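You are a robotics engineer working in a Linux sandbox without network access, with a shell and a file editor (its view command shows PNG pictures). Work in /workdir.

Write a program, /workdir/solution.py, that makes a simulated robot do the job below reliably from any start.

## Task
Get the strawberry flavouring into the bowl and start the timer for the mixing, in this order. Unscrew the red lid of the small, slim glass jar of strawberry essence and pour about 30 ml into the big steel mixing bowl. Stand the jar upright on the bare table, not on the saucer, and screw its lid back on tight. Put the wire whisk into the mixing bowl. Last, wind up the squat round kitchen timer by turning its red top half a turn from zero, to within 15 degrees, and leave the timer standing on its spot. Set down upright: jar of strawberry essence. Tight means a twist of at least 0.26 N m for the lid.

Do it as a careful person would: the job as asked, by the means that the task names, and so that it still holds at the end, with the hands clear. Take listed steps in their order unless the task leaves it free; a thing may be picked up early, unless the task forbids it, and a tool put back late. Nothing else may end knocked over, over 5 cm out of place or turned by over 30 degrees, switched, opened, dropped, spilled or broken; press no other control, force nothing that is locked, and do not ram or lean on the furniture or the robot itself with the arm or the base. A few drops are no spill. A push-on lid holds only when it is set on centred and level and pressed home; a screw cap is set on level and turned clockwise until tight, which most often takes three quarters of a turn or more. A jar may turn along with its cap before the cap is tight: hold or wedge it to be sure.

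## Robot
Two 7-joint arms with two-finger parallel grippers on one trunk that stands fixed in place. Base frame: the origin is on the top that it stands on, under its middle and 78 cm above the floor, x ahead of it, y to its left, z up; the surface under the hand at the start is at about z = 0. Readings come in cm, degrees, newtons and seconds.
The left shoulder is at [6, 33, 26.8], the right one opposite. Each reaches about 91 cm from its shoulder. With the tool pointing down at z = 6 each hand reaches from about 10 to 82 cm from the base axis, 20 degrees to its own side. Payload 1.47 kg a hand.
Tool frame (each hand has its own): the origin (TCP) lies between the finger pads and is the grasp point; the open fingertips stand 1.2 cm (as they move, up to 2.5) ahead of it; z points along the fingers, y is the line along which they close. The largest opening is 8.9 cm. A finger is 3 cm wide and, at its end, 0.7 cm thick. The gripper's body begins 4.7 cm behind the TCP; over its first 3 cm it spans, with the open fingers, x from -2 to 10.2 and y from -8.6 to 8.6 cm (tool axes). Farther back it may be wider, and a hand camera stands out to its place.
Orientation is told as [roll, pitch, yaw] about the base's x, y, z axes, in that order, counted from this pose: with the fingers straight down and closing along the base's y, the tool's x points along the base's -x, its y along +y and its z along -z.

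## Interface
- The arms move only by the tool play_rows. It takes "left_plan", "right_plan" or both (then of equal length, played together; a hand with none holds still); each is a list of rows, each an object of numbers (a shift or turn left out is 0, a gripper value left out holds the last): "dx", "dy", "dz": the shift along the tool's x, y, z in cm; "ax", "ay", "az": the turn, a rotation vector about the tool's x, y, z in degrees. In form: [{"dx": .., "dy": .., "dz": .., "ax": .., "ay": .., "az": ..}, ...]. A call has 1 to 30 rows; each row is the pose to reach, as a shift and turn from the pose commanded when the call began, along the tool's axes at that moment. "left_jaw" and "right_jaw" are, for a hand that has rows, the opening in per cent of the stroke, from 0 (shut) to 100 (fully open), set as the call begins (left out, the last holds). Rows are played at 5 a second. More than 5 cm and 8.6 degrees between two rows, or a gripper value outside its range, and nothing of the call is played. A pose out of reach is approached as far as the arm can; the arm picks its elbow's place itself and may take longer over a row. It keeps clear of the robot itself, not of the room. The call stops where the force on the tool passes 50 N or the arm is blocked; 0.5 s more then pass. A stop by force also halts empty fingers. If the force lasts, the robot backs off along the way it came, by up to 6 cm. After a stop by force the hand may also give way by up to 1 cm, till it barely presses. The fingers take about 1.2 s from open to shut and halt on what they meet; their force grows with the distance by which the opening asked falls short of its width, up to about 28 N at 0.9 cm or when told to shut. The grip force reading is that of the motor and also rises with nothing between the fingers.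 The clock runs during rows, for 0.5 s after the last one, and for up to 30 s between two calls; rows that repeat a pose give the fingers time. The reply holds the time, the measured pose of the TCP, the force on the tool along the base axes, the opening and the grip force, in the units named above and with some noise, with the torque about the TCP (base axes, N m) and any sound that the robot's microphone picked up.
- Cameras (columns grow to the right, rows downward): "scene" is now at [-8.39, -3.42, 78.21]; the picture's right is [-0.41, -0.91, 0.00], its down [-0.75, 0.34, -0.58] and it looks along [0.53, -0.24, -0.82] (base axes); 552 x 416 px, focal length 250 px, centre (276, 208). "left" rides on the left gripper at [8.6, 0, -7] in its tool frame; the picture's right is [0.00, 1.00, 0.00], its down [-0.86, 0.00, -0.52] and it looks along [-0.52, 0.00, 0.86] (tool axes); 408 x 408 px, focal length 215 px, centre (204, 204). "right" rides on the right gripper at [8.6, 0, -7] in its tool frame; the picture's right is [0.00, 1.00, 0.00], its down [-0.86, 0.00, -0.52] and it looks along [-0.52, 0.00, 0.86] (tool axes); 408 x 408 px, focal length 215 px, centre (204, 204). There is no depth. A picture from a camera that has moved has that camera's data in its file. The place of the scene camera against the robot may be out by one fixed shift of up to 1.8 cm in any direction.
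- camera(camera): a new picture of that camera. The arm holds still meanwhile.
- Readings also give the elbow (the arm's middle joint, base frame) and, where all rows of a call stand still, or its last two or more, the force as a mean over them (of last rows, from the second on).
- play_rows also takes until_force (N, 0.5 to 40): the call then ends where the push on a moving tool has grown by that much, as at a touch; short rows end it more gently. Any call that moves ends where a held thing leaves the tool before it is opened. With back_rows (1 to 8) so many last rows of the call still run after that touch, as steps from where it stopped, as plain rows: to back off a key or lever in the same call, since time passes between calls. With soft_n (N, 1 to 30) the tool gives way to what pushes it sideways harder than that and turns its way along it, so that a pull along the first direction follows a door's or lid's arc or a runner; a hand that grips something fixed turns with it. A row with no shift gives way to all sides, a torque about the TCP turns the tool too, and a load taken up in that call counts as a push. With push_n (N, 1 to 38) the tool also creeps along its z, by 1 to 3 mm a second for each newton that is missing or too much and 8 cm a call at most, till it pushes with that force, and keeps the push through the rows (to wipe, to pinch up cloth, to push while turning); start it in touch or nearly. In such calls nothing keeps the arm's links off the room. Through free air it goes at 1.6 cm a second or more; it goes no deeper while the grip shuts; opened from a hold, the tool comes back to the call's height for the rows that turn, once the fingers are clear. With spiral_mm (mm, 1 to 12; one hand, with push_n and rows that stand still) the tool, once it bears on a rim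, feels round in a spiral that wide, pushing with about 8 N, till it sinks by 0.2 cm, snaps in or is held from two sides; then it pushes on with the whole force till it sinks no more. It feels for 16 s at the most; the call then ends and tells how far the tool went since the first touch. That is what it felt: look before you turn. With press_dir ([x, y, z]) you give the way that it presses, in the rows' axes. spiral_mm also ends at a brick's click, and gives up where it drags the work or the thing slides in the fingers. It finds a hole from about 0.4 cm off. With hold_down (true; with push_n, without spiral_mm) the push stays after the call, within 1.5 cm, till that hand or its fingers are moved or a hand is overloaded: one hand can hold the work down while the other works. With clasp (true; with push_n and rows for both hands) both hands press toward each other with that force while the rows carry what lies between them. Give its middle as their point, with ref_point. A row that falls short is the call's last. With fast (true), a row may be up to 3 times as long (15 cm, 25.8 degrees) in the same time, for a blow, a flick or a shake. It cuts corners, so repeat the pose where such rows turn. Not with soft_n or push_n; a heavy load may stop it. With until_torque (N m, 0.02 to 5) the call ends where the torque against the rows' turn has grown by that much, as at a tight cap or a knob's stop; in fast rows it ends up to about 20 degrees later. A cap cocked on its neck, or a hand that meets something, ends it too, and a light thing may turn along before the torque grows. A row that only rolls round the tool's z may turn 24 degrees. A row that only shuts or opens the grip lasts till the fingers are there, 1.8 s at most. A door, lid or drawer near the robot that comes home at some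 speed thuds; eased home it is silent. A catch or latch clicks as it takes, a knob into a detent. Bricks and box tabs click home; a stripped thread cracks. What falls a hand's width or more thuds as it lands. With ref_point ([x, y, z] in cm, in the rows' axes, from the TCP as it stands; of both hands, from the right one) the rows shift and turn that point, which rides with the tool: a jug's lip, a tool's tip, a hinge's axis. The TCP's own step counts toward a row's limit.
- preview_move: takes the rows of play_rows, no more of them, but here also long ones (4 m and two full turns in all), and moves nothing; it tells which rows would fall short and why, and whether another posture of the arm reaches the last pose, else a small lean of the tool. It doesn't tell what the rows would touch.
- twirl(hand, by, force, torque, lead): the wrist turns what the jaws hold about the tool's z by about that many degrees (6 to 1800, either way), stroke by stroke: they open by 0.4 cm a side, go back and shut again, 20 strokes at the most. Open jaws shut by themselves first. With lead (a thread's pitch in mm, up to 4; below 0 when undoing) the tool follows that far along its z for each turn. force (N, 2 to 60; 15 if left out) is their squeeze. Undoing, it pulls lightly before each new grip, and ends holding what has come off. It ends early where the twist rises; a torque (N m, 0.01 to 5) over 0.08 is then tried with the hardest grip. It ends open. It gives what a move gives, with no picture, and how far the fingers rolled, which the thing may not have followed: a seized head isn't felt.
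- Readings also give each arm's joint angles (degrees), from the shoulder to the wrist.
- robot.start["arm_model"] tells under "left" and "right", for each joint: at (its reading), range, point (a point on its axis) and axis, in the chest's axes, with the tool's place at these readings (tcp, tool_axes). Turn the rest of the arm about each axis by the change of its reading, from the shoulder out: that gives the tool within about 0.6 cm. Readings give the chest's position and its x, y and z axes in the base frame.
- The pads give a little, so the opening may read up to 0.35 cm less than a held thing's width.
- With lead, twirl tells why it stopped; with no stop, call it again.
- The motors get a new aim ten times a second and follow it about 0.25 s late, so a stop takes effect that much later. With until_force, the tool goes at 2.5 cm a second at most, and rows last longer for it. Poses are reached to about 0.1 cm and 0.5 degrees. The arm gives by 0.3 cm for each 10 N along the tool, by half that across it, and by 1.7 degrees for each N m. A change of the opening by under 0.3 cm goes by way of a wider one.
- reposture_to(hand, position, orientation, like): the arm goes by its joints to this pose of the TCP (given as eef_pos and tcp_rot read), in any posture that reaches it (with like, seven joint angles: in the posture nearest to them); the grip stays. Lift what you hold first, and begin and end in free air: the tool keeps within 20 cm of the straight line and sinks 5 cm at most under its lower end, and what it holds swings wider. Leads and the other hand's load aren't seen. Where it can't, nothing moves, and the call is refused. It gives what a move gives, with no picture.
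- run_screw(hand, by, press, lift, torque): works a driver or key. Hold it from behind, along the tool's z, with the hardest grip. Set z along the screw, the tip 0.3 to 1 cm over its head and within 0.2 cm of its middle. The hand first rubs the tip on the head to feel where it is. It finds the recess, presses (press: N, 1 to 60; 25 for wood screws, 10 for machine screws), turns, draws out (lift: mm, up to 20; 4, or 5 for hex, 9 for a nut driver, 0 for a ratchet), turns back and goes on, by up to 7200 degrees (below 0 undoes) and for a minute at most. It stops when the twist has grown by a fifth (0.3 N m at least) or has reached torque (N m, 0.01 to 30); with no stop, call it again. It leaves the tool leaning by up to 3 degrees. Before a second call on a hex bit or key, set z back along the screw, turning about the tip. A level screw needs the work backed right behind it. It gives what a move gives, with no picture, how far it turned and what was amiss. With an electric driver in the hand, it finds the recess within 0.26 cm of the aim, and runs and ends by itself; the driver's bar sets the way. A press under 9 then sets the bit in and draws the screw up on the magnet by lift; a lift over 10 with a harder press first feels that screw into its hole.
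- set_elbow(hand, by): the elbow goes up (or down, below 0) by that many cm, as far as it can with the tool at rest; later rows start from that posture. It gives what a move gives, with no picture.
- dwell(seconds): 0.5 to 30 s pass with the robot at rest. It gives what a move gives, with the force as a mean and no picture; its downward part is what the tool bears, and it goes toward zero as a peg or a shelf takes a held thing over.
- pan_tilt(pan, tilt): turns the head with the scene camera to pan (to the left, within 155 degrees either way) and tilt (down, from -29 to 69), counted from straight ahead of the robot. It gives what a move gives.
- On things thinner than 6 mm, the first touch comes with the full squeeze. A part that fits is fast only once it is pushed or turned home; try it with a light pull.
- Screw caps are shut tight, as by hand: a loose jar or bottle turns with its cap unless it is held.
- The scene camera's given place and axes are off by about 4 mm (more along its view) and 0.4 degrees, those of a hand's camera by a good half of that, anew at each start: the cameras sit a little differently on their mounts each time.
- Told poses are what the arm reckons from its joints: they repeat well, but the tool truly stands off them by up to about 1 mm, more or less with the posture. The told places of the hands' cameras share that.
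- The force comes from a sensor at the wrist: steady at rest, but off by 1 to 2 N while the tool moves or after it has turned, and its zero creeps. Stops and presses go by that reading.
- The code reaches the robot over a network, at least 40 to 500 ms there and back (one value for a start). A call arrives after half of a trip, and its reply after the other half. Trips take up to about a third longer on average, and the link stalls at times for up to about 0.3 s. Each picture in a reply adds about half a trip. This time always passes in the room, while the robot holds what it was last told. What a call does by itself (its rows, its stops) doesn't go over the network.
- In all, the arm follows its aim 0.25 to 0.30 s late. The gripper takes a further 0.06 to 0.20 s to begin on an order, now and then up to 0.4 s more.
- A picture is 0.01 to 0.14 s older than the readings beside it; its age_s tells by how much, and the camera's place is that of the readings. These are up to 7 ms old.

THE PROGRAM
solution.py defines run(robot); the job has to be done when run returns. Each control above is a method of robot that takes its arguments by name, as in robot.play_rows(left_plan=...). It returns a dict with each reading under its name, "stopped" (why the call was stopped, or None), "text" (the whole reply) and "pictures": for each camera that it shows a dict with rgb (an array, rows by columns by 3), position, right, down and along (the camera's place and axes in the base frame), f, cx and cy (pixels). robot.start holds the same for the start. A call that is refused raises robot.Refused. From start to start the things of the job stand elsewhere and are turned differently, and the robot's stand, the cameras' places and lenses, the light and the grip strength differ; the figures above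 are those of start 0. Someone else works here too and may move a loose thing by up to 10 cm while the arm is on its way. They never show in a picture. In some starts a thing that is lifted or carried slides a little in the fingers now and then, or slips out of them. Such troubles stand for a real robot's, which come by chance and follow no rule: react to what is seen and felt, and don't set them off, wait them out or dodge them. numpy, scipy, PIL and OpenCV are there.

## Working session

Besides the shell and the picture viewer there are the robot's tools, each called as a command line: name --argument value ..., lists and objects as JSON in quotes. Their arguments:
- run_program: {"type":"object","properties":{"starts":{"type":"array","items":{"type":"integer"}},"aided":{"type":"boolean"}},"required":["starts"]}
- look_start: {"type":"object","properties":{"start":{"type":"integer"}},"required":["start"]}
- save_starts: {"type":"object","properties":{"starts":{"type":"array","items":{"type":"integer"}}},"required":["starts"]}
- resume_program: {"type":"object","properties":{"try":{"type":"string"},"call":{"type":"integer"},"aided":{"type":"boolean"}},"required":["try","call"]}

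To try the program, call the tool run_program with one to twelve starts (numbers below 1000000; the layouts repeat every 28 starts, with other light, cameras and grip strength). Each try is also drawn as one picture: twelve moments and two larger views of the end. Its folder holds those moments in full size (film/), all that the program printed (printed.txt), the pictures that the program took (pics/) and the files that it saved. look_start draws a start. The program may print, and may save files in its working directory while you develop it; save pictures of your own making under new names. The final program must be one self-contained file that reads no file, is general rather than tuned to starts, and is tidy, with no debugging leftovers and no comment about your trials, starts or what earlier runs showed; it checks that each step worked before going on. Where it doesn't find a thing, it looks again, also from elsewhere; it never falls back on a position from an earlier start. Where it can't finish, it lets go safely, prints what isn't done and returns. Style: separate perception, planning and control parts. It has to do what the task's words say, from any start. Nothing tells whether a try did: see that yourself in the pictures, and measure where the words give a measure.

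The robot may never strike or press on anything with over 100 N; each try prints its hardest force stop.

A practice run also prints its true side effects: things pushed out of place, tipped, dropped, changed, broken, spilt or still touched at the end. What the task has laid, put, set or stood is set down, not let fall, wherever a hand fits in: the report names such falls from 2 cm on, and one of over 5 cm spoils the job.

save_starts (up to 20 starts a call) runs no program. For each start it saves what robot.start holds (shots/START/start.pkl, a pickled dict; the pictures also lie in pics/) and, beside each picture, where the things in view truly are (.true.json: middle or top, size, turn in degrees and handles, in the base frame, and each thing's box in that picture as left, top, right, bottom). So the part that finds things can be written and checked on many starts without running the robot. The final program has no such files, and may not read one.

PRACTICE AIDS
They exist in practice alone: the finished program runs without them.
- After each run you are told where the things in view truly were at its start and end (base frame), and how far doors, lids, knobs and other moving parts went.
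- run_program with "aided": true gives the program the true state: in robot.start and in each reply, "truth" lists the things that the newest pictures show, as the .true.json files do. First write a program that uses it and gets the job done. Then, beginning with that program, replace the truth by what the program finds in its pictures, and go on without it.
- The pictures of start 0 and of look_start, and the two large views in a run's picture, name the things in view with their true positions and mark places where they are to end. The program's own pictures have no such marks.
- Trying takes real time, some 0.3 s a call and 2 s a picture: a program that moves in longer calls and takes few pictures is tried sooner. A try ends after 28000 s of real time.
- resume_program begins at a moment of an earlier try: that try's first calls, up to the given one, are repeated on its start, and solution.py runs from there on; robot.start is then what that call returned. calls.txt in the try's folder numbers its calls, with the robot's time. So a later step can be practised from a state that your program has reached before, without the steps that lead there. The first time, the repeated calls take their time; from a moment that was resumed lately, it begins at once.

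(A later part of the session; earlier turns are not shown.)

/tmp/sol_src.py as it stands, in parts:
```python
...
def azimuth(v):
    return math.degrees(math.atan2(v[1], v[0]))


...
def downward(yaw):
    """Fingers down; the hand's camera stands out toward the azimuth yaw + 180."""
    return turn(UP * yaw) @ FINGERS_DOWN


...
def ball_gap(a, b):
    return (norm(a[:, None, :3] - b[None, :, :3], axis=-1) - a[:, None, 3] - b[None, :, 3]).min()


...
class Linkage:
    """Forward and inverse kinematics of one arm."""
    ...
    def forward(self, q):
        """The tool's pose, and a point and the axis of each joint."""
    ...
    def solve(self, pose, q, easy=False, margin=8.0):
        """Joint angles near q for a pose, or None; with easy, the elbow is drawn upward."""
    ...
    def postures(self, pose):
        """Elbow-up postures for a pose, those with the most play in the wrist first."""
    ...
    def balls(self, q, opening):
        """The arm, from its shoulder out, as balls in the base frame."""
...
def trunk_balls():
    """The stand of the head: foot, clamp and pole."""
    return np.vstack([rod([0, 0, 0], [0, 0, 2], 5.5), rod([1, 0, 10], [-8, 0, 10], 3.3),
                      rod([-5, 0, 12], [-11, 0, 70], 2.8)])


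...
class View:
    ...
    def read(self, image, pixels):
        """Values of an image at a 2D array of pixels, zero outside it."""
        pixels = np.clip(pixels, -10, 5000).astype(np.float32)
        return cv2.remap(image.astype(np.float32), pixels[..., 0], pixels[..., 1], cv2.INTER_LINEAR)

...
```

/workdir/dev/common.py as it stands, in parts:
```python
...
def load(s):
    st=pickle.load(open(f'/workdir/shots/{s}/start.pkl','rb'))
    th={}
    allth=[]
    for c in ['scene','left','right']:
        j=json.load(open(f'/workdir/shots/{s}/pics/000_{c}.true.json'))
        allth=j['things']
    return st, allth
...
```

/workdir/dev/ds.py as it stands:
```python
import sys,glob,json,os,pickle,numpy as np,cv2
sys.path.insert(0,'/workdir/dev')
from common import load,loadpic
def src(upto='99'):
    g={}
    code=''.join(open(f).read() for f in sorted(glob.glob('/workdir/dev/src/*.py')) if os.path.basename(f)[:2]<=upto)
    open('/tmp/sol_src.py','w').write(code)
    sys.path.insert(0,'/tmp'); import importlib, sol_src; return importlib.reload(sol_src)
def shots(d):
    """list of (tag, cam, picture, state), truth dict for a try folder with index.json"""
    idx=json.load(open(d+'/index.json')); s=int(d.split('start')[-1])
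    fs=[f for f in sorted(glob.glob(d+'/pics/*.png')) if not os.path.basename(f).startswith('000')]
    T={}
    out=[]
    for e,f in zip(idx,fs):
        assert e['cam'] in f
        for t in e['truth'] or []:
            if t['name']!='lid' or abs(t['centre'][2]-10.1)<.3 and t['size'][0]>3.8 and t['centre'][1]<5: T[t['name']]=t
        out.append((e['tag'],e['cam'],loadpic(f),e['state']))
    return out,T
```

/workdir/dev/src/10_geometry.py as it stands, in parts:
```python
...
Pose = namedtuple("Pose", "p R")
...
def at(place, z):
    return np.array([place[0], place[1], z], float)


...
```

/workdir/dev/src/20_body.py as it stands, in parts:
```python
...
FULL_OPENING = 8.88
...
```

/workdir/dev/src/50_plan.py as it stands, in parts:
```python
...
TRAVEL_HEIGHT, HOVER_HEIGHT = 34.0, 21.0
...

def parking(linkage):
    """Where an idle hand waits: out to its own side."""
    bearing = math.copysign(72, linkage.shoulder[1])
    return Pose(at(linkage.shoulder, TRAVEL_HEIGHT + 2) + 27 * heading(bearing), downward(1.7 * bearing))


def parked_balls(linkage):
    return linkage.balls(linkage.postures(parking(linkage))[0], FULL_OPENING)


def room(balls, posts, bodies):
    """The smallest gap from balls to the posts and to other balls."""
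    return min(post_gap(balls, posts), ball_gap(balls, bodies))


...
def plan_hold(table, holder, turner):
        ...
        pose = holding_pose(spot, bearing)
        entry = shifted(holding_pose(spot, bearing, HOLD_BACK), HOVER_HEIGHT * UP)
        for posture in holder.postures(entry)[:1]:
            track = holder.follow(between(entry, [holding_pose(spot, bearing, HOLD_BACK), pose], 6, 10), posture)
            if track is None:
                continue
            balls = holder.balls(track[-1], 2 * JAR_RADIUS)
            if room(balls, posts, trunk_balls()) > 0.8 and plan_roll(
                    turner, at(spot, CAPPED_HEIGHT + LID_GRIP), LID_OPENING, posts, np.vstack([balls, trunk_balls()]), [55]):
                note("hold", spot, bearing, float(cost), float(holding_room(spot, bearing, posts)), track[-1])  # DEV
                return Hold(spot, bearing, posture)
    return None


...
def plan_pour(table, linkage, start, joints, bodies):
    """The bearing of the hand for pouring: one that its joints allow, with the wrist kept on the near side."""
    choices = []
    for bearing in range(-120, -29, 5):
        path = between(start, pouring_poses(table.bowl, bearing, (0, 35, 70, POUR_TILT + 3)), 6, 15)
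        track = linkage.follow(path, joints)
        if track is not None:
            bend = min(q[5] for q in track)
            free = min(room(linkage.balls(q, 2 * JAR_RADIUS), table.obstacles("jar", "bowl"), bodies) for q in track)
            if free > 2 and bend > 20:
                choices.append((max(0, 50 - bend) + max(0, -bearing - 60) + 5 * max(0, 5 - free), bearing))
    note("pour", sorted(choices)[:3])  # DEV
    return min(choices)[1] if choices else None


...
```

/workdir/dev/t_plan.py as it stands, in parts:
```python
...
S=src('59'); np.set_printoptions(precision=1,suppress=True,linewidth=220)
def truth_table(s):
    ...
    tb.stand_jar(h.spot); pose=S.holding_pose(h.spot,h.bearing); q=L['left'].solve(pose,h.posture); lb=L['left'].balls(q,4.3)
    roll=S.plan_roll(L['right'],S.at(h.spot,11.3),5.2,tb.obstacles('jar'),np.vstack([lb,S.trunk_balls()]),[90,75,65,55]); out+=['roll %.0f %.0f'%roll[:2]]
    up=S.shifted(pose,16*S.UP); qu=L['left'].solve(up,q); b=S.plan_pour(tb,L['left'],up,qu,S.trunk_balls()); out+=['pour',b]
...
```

```bash
cd /workdir; export OMP_NUM_THREADS=1; cat > /tmp/d.py <<'E'
import sys; sys.path.insert(0,'/workdir/dev')
from t_plan import *
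st,tb,_=truth_table(1); L={h:S.Linkage(st,h) for h in S.HANDS}
B=[]
for s in (1,9,19):
  st,tb,_=truth_table(s); p=tb.timer+[0,0,.1]; l=L['left']; ow=S.azimuth(p-l.shoulder)+180
  B.append(np.vstack([l.balls(np.r_[l.postures(S.Pose(S.at(p,z),S.downward(ow)))[0][:6],135],7.6) for z in (6,13,21,34)]))
R=L['right']
for j1 in (60,90,120,150):
  for j2 in (-30,-15):
    for j3 in (-60,-90,-120,-150):
      q=np.array([j1,j2,j3,105,0,80,0.]); t=R.forward(q)[0]; w=t.p-25*t.R[:,2]
      q2=None
      for yaw in (0,90,180,270):
        c=R.solve(S.Pose(S.at(w,w[2]-25),S.downward(yaw)),q)
        if c is not None and (q2 is None or abs(c[6])<abs(q2[6])): q2=c;y2=yaw
      if q2 is None: continue
      g=np.array([S.ball_gap(R.balls(q2,8.8),x) for x in B])
      if g.min()>0.5: print(q2.round(),R.forward(q2)[0].p,y2,R.forward(q2)[1][3],g)
E
python /tmp/d.py
```

```text
[ 52. -24. -57. 103. -20.  90.  -3.] [ 45.4 -47.7  37.7] 180 [  3.8 -42.9  54.8] [6.9 3.9 1.3]
[ 60. -27. -93. 105. -28.  75. -26.] [ 40.6 -68.9  25.7] 180 [  3.9 -47.4  52.8] [7.7 4.9 2.2]
[  72.  -25. -137.  108.  -21.   56.   34.] [ 24.7 -83.7  13.7] 90 [  4.5 -49.1  51.8] [8.3 5.9 3.5]
[  65.  -31. -157.  108.  -17.   44.    7.] [  1.9 -88.1   4.9] 90 [ -0.4 -51.4  49.3] [8.1 5.4 2.7]
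[ 56. -13. -58. 104. -11.  83.   1.] [ 50.  -39.9  34.6] 180 [  7.4 -38.9  56. ] [7.4 4.4 1.8]
[ 60. -16. -91. 106. -17.  75. -26.] [ 44.  -63.2  28.4] 180 [  6.5 -42.7  54.9] [7.7 4.9 2.2]
[  66.  -14. -128.  107.  -12.   65.   32.] [ 26.8 -80.   22.2] 90 [  5.7 -43.8  54.5] [8.1 5.4 2.8]
[  61.  -16. -152.  108.   -9.   58.    3.] [  3.1 -85.9  17.7] 90 [  2.2 -45.1  53.7] [7.8 5.  2.3]
[ 72. -19. -52. 103. -15.  89.  23.] [ 47.5 -26.   37.7] 180 [  8.  -40.3  55.6] [8.4 5.9 3.5]
[ 92. -20. -99. 106. -20.  72.  -1.] [ 53.9 -46.8  25.7] 180 [ 11.6 -43.4  54.1] [8.4 6.3 3.8]
[  92.  -30. -124.  107.  -29.   58.  -20.] [ 47.5 -67.5  13.7] 180 [ 11.  -50.2  50.6] [8.4 6.3 3.8]
[ 100.  -31. -163.  108.  -13.   43.   34.] [ 30.  -82.7   4.9] 90 [ 10.8 -51.6  49.5] [8.4 6.3 3.8]
[ 80. -11. -53. 104.  -9.  83.  29.] [ 47.5 -17.   34.6] 180 [  9.6 -36.4  56.2] [8.4 6.3 3.8]
[ 91. -10. -95. 106. -10.  73.  -1.] [ 53.9 -40.1  28.4] 180 [ 11.3 -38.2  55.6] [8.4 6.3 3.8]
[  88.  -17. -119.  107.  -16.   66.  -25.] [ 47.5 -63.3  22.2] 180 [ 10.3 -43.9  54.2] [8.4 6.3 3.8]
[  94.  -15. -155.  108.   -8.   58.   32.] [ 30.  -80.2  17.7] 90 [  9.1 -45.2  53.8] [8.4 6.3 3.8]
[120. -29. -60. 102. -25.  93. -28.] [38.5 -6.2 37.7] 270 [ 16.  -41.2  53.6] [8.4 6.3 3.8]
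[ 125.  -15. -105.  106.  -15.   70.   25.] [ 54.4 -21.   25.7] 180 [ 15.2 -37.2  54.8] [8.4 6.3 3.8]
[ 127.  -27. -131.  107.  -24.   57.    7.] [ 59.2 -42.2  13.7] 180 [ 19.  -43.7  51.3] [8.4 6.3 3.8]
[ 120.  -33. -152.  108.  -21.   45.  -20.] [ 51.6 -64.1   4.9] 180 [ 18.  -48.9  48.9] [8.4 6.3 3.8]
[122. -16. -62. 104. -14.  84. -27.] [33.9  1.6 34.6] 270 [ 13.  -35.4  55.6] [1.4 3.4 3.8]
[122.  -8. -97. 106.  -8.  73.  28.] [ 51.1 -15.2  28.4] 180 [ 12.9 -34.1  55.7] [8.  6.3 3.8]
[ 123.  -15. -124.  107.  -13.   65.    3.] [ 57.1 -38.4  22.2] 180 [ 15.2 -39.2  54.4] [8.4 6.3 3.8]
[ 118.  -16. -148.  108.  -10.   59.  -26.] [ 50.4 -61.9  17.7] 180 [ 14.3 -42.7  53.7] [8.4 6.3 3.8]
[150. -27. -93. 105. -28.  75. -26.] [41.9  1.6 25.7] 270 [ 20.4 -35.1  52.8] [8.4 6.3 3.8]
[ 162.  -25. -137.  108.  -21.   56.   34.] [ 56.7 -14.3  13.7] 180 [ 22.1 -34.5  51.8] [8.4 6.3 3.8]
[ 155.  -31. -157.  108.  -17.   44.    7.] [ 61.1 -37.1   4.9] 180 [ 24.4 -39.4  49.3] [8.4 6.3 3.8]
[150. -16. -91. 106. -17.  75. -26.] [36.2  5.  28.4] 270 [ 15.7 -32.5  54.9] [2.4 4.4 3.8]
[ 156.  -14. -128.  107.  -12.   65.   32.] [ 53.  -12.2  22.2] 180 [ 16.8 -33.3  54.5] [8.4 6.3 3.8]
[ 151.  -16. -152.  108.   -9.   58.    3.] [ 58.9 -35.9  17.7] 180 [ 18.1 -36.8  53.7] [8.4 6.3 3.8]
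```

```bash
cd /workdir; export OMP_NUM_THREADS=1; python - <<'E'
s=open('dev/src/50_plan.py').read()
i=s.index('def parking('); j=s.index('def room(')
s=s[:i]+'''def parking(linkage):
    """The pose and posture of an idle arm: out to its own side, with its elbow and shoulder turned away."""
    pose = Pose(np.array([36.0, math.copysign(44, linkage.shoulder[1]), TRAVEL_HEIGHT + 2]), downward(180))
    return pose, linkage.solve(pose, [95, -40, -70, 120, -40, 85, 0])


def parked_balls(linkage):
    return linkage.balls(parking(linkage)[1], FULL_OPENING)


'''+s[j:]
s=s.replace("np.vstack([balls, trunk_balls()]), [55]):","np.vstack([balls, trunk_balls()]), [55], 1.2):")
s=s.replace("max(0, -bearing - 60)","max(0, -bearing - 70) + 0.1 * max(0, bearing + 70)")
open('dev/src/50_plan.py','w').write(s)
E
sed -i 's/\[90,75,65,55\]/[90,75,65,55,45,35]/' dev/t_plan.py; python -c "
import sys; sys.path.insert(0,'dev')
from t_plan import *
st,_=load(0)
for h in S.HANDS: l=S.Linkage(st,h); q=S.parking(l)[1]; print(q,l.forward(q)[1][3])"; timeout 560 python dev/t_plan.py $(seq 0 27) | sed 's/  */ /g'
```

```text
[ 56.6 -54.3 -43.2 120.2 -34.7 102.6  19.3] [-2.9 53.  47. ]
[ 56.6 -54.3 -43.2 120.2 -34.7 102.5  19.4] [ -2.9 -53.   47. ]
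0 jar [ 30. -24.1] tm [13.1 -4. ] bowl [ 54. -16.1] S [26. -4.] -160 room 3.7 carry 3.2 roll 395 340 pour -70 bottle 12.7 [127. 61. -70.] rest [ 29. -23.] whisk ('right', 75, -6) 24 1.67 timer ('left', 161, 65) 2.29 [2. 1. 1. 1.]
1 jar [ 30.5 -18. ] tm [ 13.2 -15.4] bowl [ 54.5 -10. ] S [20. -4.] -150 room 4.2 carry 3.2 roll 404 349 pour -70 bottle 18.0 [122. 68. -68.] rest [ 29. -23.] whisk ('right', 55, 0) 15 3.51 timer ('left', 189, 185) 2.58 [3. 1. 0. 0.]
2 jar [ 32.7 -23. ] tm [29.1 -8. ] bowl [ 56.7 -15. ] S [14. -2.5] -150 room 1.8 carry 3.2 roll 415 350 pour -70 bottle 17.7 [124. 62. -67.] rest [ 29. -23.] whisk ('right', 65, 20) 25 3.09 timer ('right', 322, 185) 3.95 [0. 1. 1. 0.]
3 jar [ 33.3 -18. ] tm [18.1 -3.9] bowl [ 63.1 -18.3] S [30.5 0.5] -160 room 4.4 carry 3.2 roll 394 339 pour -70 bottle 11.8 [118. 55. -62.] rest [ 23. -14.] whisk ('right', 55, -11) 15 5.43 timer ('left', 173, 185) 3.01 [2. 1. 0. 0.]
4 jar [ 35. -26.6] tm [13.7 -4.1] bowl [ 64.3 -19. ] S [26. -5.5] -160 room 4.1 carry 3.2 roll 394 339 pour -70 bottle 12.9 [118. 56. -60.] rest [ 29. -23.] whisk ('right', 65, 13) 18 2.90 timer ('left', 147, 95) 2.08 [11. 1. 1. 0.]
5 jar [ 35. -24.3] tm [41. -8.6] bowl [ 59. -16.3] S [ 17. -10.] -150 room 4.0 carry 3.2 roll 404 349 pour -70 bottle 17.9 [123. 61. -65.] rest [ 32. -29.] whisk ('right', 65, 42) 20 3.77 timer ('right', 370, 65) 2.47 [3. 1. 1. 1.]
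6 jar [ 35. -21.7] tm [18.8 -9.3] bowl [ 69.4 -16.3] S [29. -1.] -160 room 4.1 carry 3.2 roll 394 339 pour -75 bottle 8.4 [106. 63. -49.] rest [ 26. -17.] whisk ('right', 55, 15) 16 4.74 timer ('left', 192, 185) 3.01 [3. 1. 1. 0.]
7 jar [ 30. -27.] tm [ 9.6 -7.4] bowl [ 65.5 -25.3] S [ 21.5 -11.5] -160 room 4.2 carry 3.2 roll 394 339 pour -85 bottle 8.1 [103. 66. -42.] rest [ 32. -32.] whisk ('right', 65, 7) 15 2.72 timer ('left', 145, 65) 1.80 [5. 1. 1. 1.]
8 jar [ 28.5 -23. ] tm [27.4 1.6] bowl [ 57.2 -18.1] S [ 15.5 -10. ] -170 room 1.2 carry 3.2 roll 407 332 pour -70 bottle 14.8 [126. 60. -66.] rest [ 29. -26.] whisk ('right', 75, -9) 20 1.76 timer ('left', 214, 185) 4.35 [4. 1. 1. 0.]
9 jar [ 27.6 -23. ] tm [ 10.1 -17.2] bowl [ 53.5 -18.5] S [18.5 -7. ] -150 room 4.5 carry 3.2 roll 404 349 pour -70 bottle 16.8 [129. 59. -71.] rest [ 29. -26.] whisk ('right', 75, -8) 24 1.74 timer ('left', 170, 65) 1.95 [3. 1. 1. 0.]
10 jar [ 35. -22.5] tm [35.6 -2.8] bowl [ 59. -14.5] S [15.5 -2.5] -150 room 2.9 carry 3.2 roll 413 348 pour -70 bottle 17.9 [121. 62. -65.] rest [ 29. -23.] whisk ('right', 65, 19) 23 4.01 timer ('right', 361, 185) 3.66 [0. 1. 0. 0.]
11 jar [ 25.6 -23. ] tm [21.7 0.7] bowl [ 58.6 -21.4] S [ 36.5 -14.5] -110 room 2.9 carry 3.2 roll 111 56 pour -70 bottle 12.9 [124. 53. -67.] rest [ 17. -11.] whisk ('right', 75, 12) 18 1.87 timer ('right', 340, 185) 8.30 [1. 0. 0. 0.]
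12 jar [ 30. -27.4] tm [24.3 -9.4] bowl [ 54.1 -21.6] S [29. 2.] -170 room 1.3 carry 7.1000000000000005 roll 397 332 pour -70 bottle 7.8 [129. 54. -72.] rest [ 26. -17.] whisk ('right', 75, -12) 23 1.85 timer ('left', 203, 185) 2.18 [3. 1. 1. 0.]
13 jar [ 38.5 -23. ] tm [26.4 -0.4] bowl [ 68. -21.2] S [ 48.5 -13. ] -110 room 1.7 carry 3.2 roll 115 50 pour -80 bottle 13.0 [102. 63. -45.] rest [ 41. -26.] whisk ('right', 55, 11) 15 3.82 timer ('right', 333, 185) 12.87 [8. 1. 1. 0.]
14 jar [ 30. -25.9] tm [35.4 -6. ] bowl [ 54. -17.9] S [14. -7.] -150 room 2.9 carry 3.2 roll 413 348 pour -70 bottle 17.8 [129. 60. -70.] rest [ 29. -26.] whisk ('right', 75, 17) 30 2.02 timer ('right', 373, 95) 3.18 [1. 1. 1. 0.]
15 NO HOLD
16 jar [ 30. -26.6] tm [ 35.4 -12.7] bowl [ 54. -18.6] S [ 15.5 -10. ] -150 room 4.3 carry 3.2 roll 407 352 pour -70 bottle 18.0 [129. 59. -70.] rest [ 32. -29.] whisk ('right', 75, 42) 29 2.75 timer ('right', 375, 65) 2.43 [0. 1. 1. 1.]
17 jar [ 27.3 -23. ] tm [26.9 -3.5] bowl [ 63.5 -17.7] S [ 38. -16.] -110 room 3.1 carry 3.2 roll 108 53 pour -70 bottle 9.3 [118. 57. -61.] rest [ 20. -11.] whisk ('right', 65, -10) 17 2.80 timer ('right', 330, 185) 4.88 [0. 1. 1. 0.]
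18 jar [ 35. -23.7] tm [37.9 -5.2] bowl [ 58.9 -16.6] S [15.5 -5.5] -150 room 4.0 carry 3.2 roll 411 346 pour -70 bottle 18.3 [123. 60. -65.] rest [ 29. -26.] whisk ('right', 65, 17) 20 3.02 timer ('right', 376, 185) 3.00 [1. 1. 1. 0.]
19 jar [ 26.8 -23. ] tm [ 7.6 -19.2] bowl [ 60.9 -22.2] S [ 17. -10.] -150 room 3.5 carry 3.2 roll 404 349 pour -70 bottle 13.8 [123. 53. -63.] rest [ 29. -26.] whisk ('right', 75, 11) 17 1.83 timer ('left', 247, 50) 1.26 [3. 1. 1. 1.]
20 jar [ 35. -14.8] tm [42.7 10.9] bowl [70.8 -7.1] S [17. -4.] -170 room 3.5 carry 3.2 roll 409 334 pour -70 bottle 8.0 [110. 70. -52.] rest [ 29. -23.] whisk ('right', 65, 22) 10 26.08 timer ('left', 239, 185) 9.87 [1. 1. 0. 0.]
21 jar [ 35. -15.6] tm [26.4 2.4] bowl [ 69.3 -12. ] S [45.5 -8.5] -110 room 2.9 carry 3.2 roll 112 57 pour -75 bottle 10.2 [104. 66. -51.] rest [ 35. -20.] whisk ('right', 55, -7) 15 10.83 timer ('left', 214, 185) 7.89 [1. 0. 0. 0.]
22 jar [ 35. -24.6] tm [ 18.7 -13. ] bowl [ 59. -16.6] S [27.5 -4. ] -160 room 4.2 carry 3.2 roll 393 338 pour -70 bottle 14.4 [122. 59. -66.] rest [ 29. -23.] whisk ('right', 65, -8) 20 2.73 timer ('left', 196, 185) 2.44 [2. 1. 1. 0.]
23 jar [ 30. -18.] tm [10.6 11. ] bowl [ 56.3 -13.3] S [18.5 -5.5] -150 room 3.5 carry 3.2 roll 405 350 pour -70 bottle 17.3 [123. 64. -67.] rest [ 29. -23.] whisk ('right', 55, -4) 15 3.61 timer ('right', 359, 185) 3.33 [3. 1. 0. 0.]
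24 jar [ 26.1 -23. ] tm [ 41.2 -12.2] bowl [ 61.2 -20.6] S [ 15.5 -10. ] -150 room 3.6 carry 3.2 roll 407 352 pour -70 bottle 12.2 [122. 56. -63.] rest [ 29. -26.] whisk ('right', 75, 38) 17 2.88 timer ('right', 361, 65) 3.58 [2. 1. 0. 1.]
25 jar [ 28.2 -18. ] tm [11.2 -6. ] bowl [ 56.2 -11.4] S [21.5 0.5] -150 room 3.5 carry 3.2 roll 405 350 pour -70 bottle 13.9 [121. 65. -68.] rest [ 26. -17.] whisk ('right', 55, -2) 15 3.55 timer ('left', 188, 95) 2.03 [2. 0. 0. 0.]
26 jar [ 35. -23.2] tm [ 32.2 -10.1] bowl [ 61.2 -16.3] S [14. -5.5] -150 room 3.9 carry 3.2 roll 414 349 pour -70 bottle 16.6 [120. 60. -63.] rest [ 29. -26.] whisk ('right', 65, 17) 20 3.00 timer ('right', 316, 185) 2.67 [0. 1. 0. 0.]
27 jar [ 35. -23.] tm [22.8 0.8] bowl [ 62.9 -17.5] S [ 20. -13.] -160 room 1.2 carry 3.2 roll 395 340 pour -70 bottle 15.6 [120. 59. -61.] rest [ 32. -29.] whisk ('right', 65, -10) 19 3.10 timer ('right', 339, 185) 3.93 [17. 1. 1. 0.]
```

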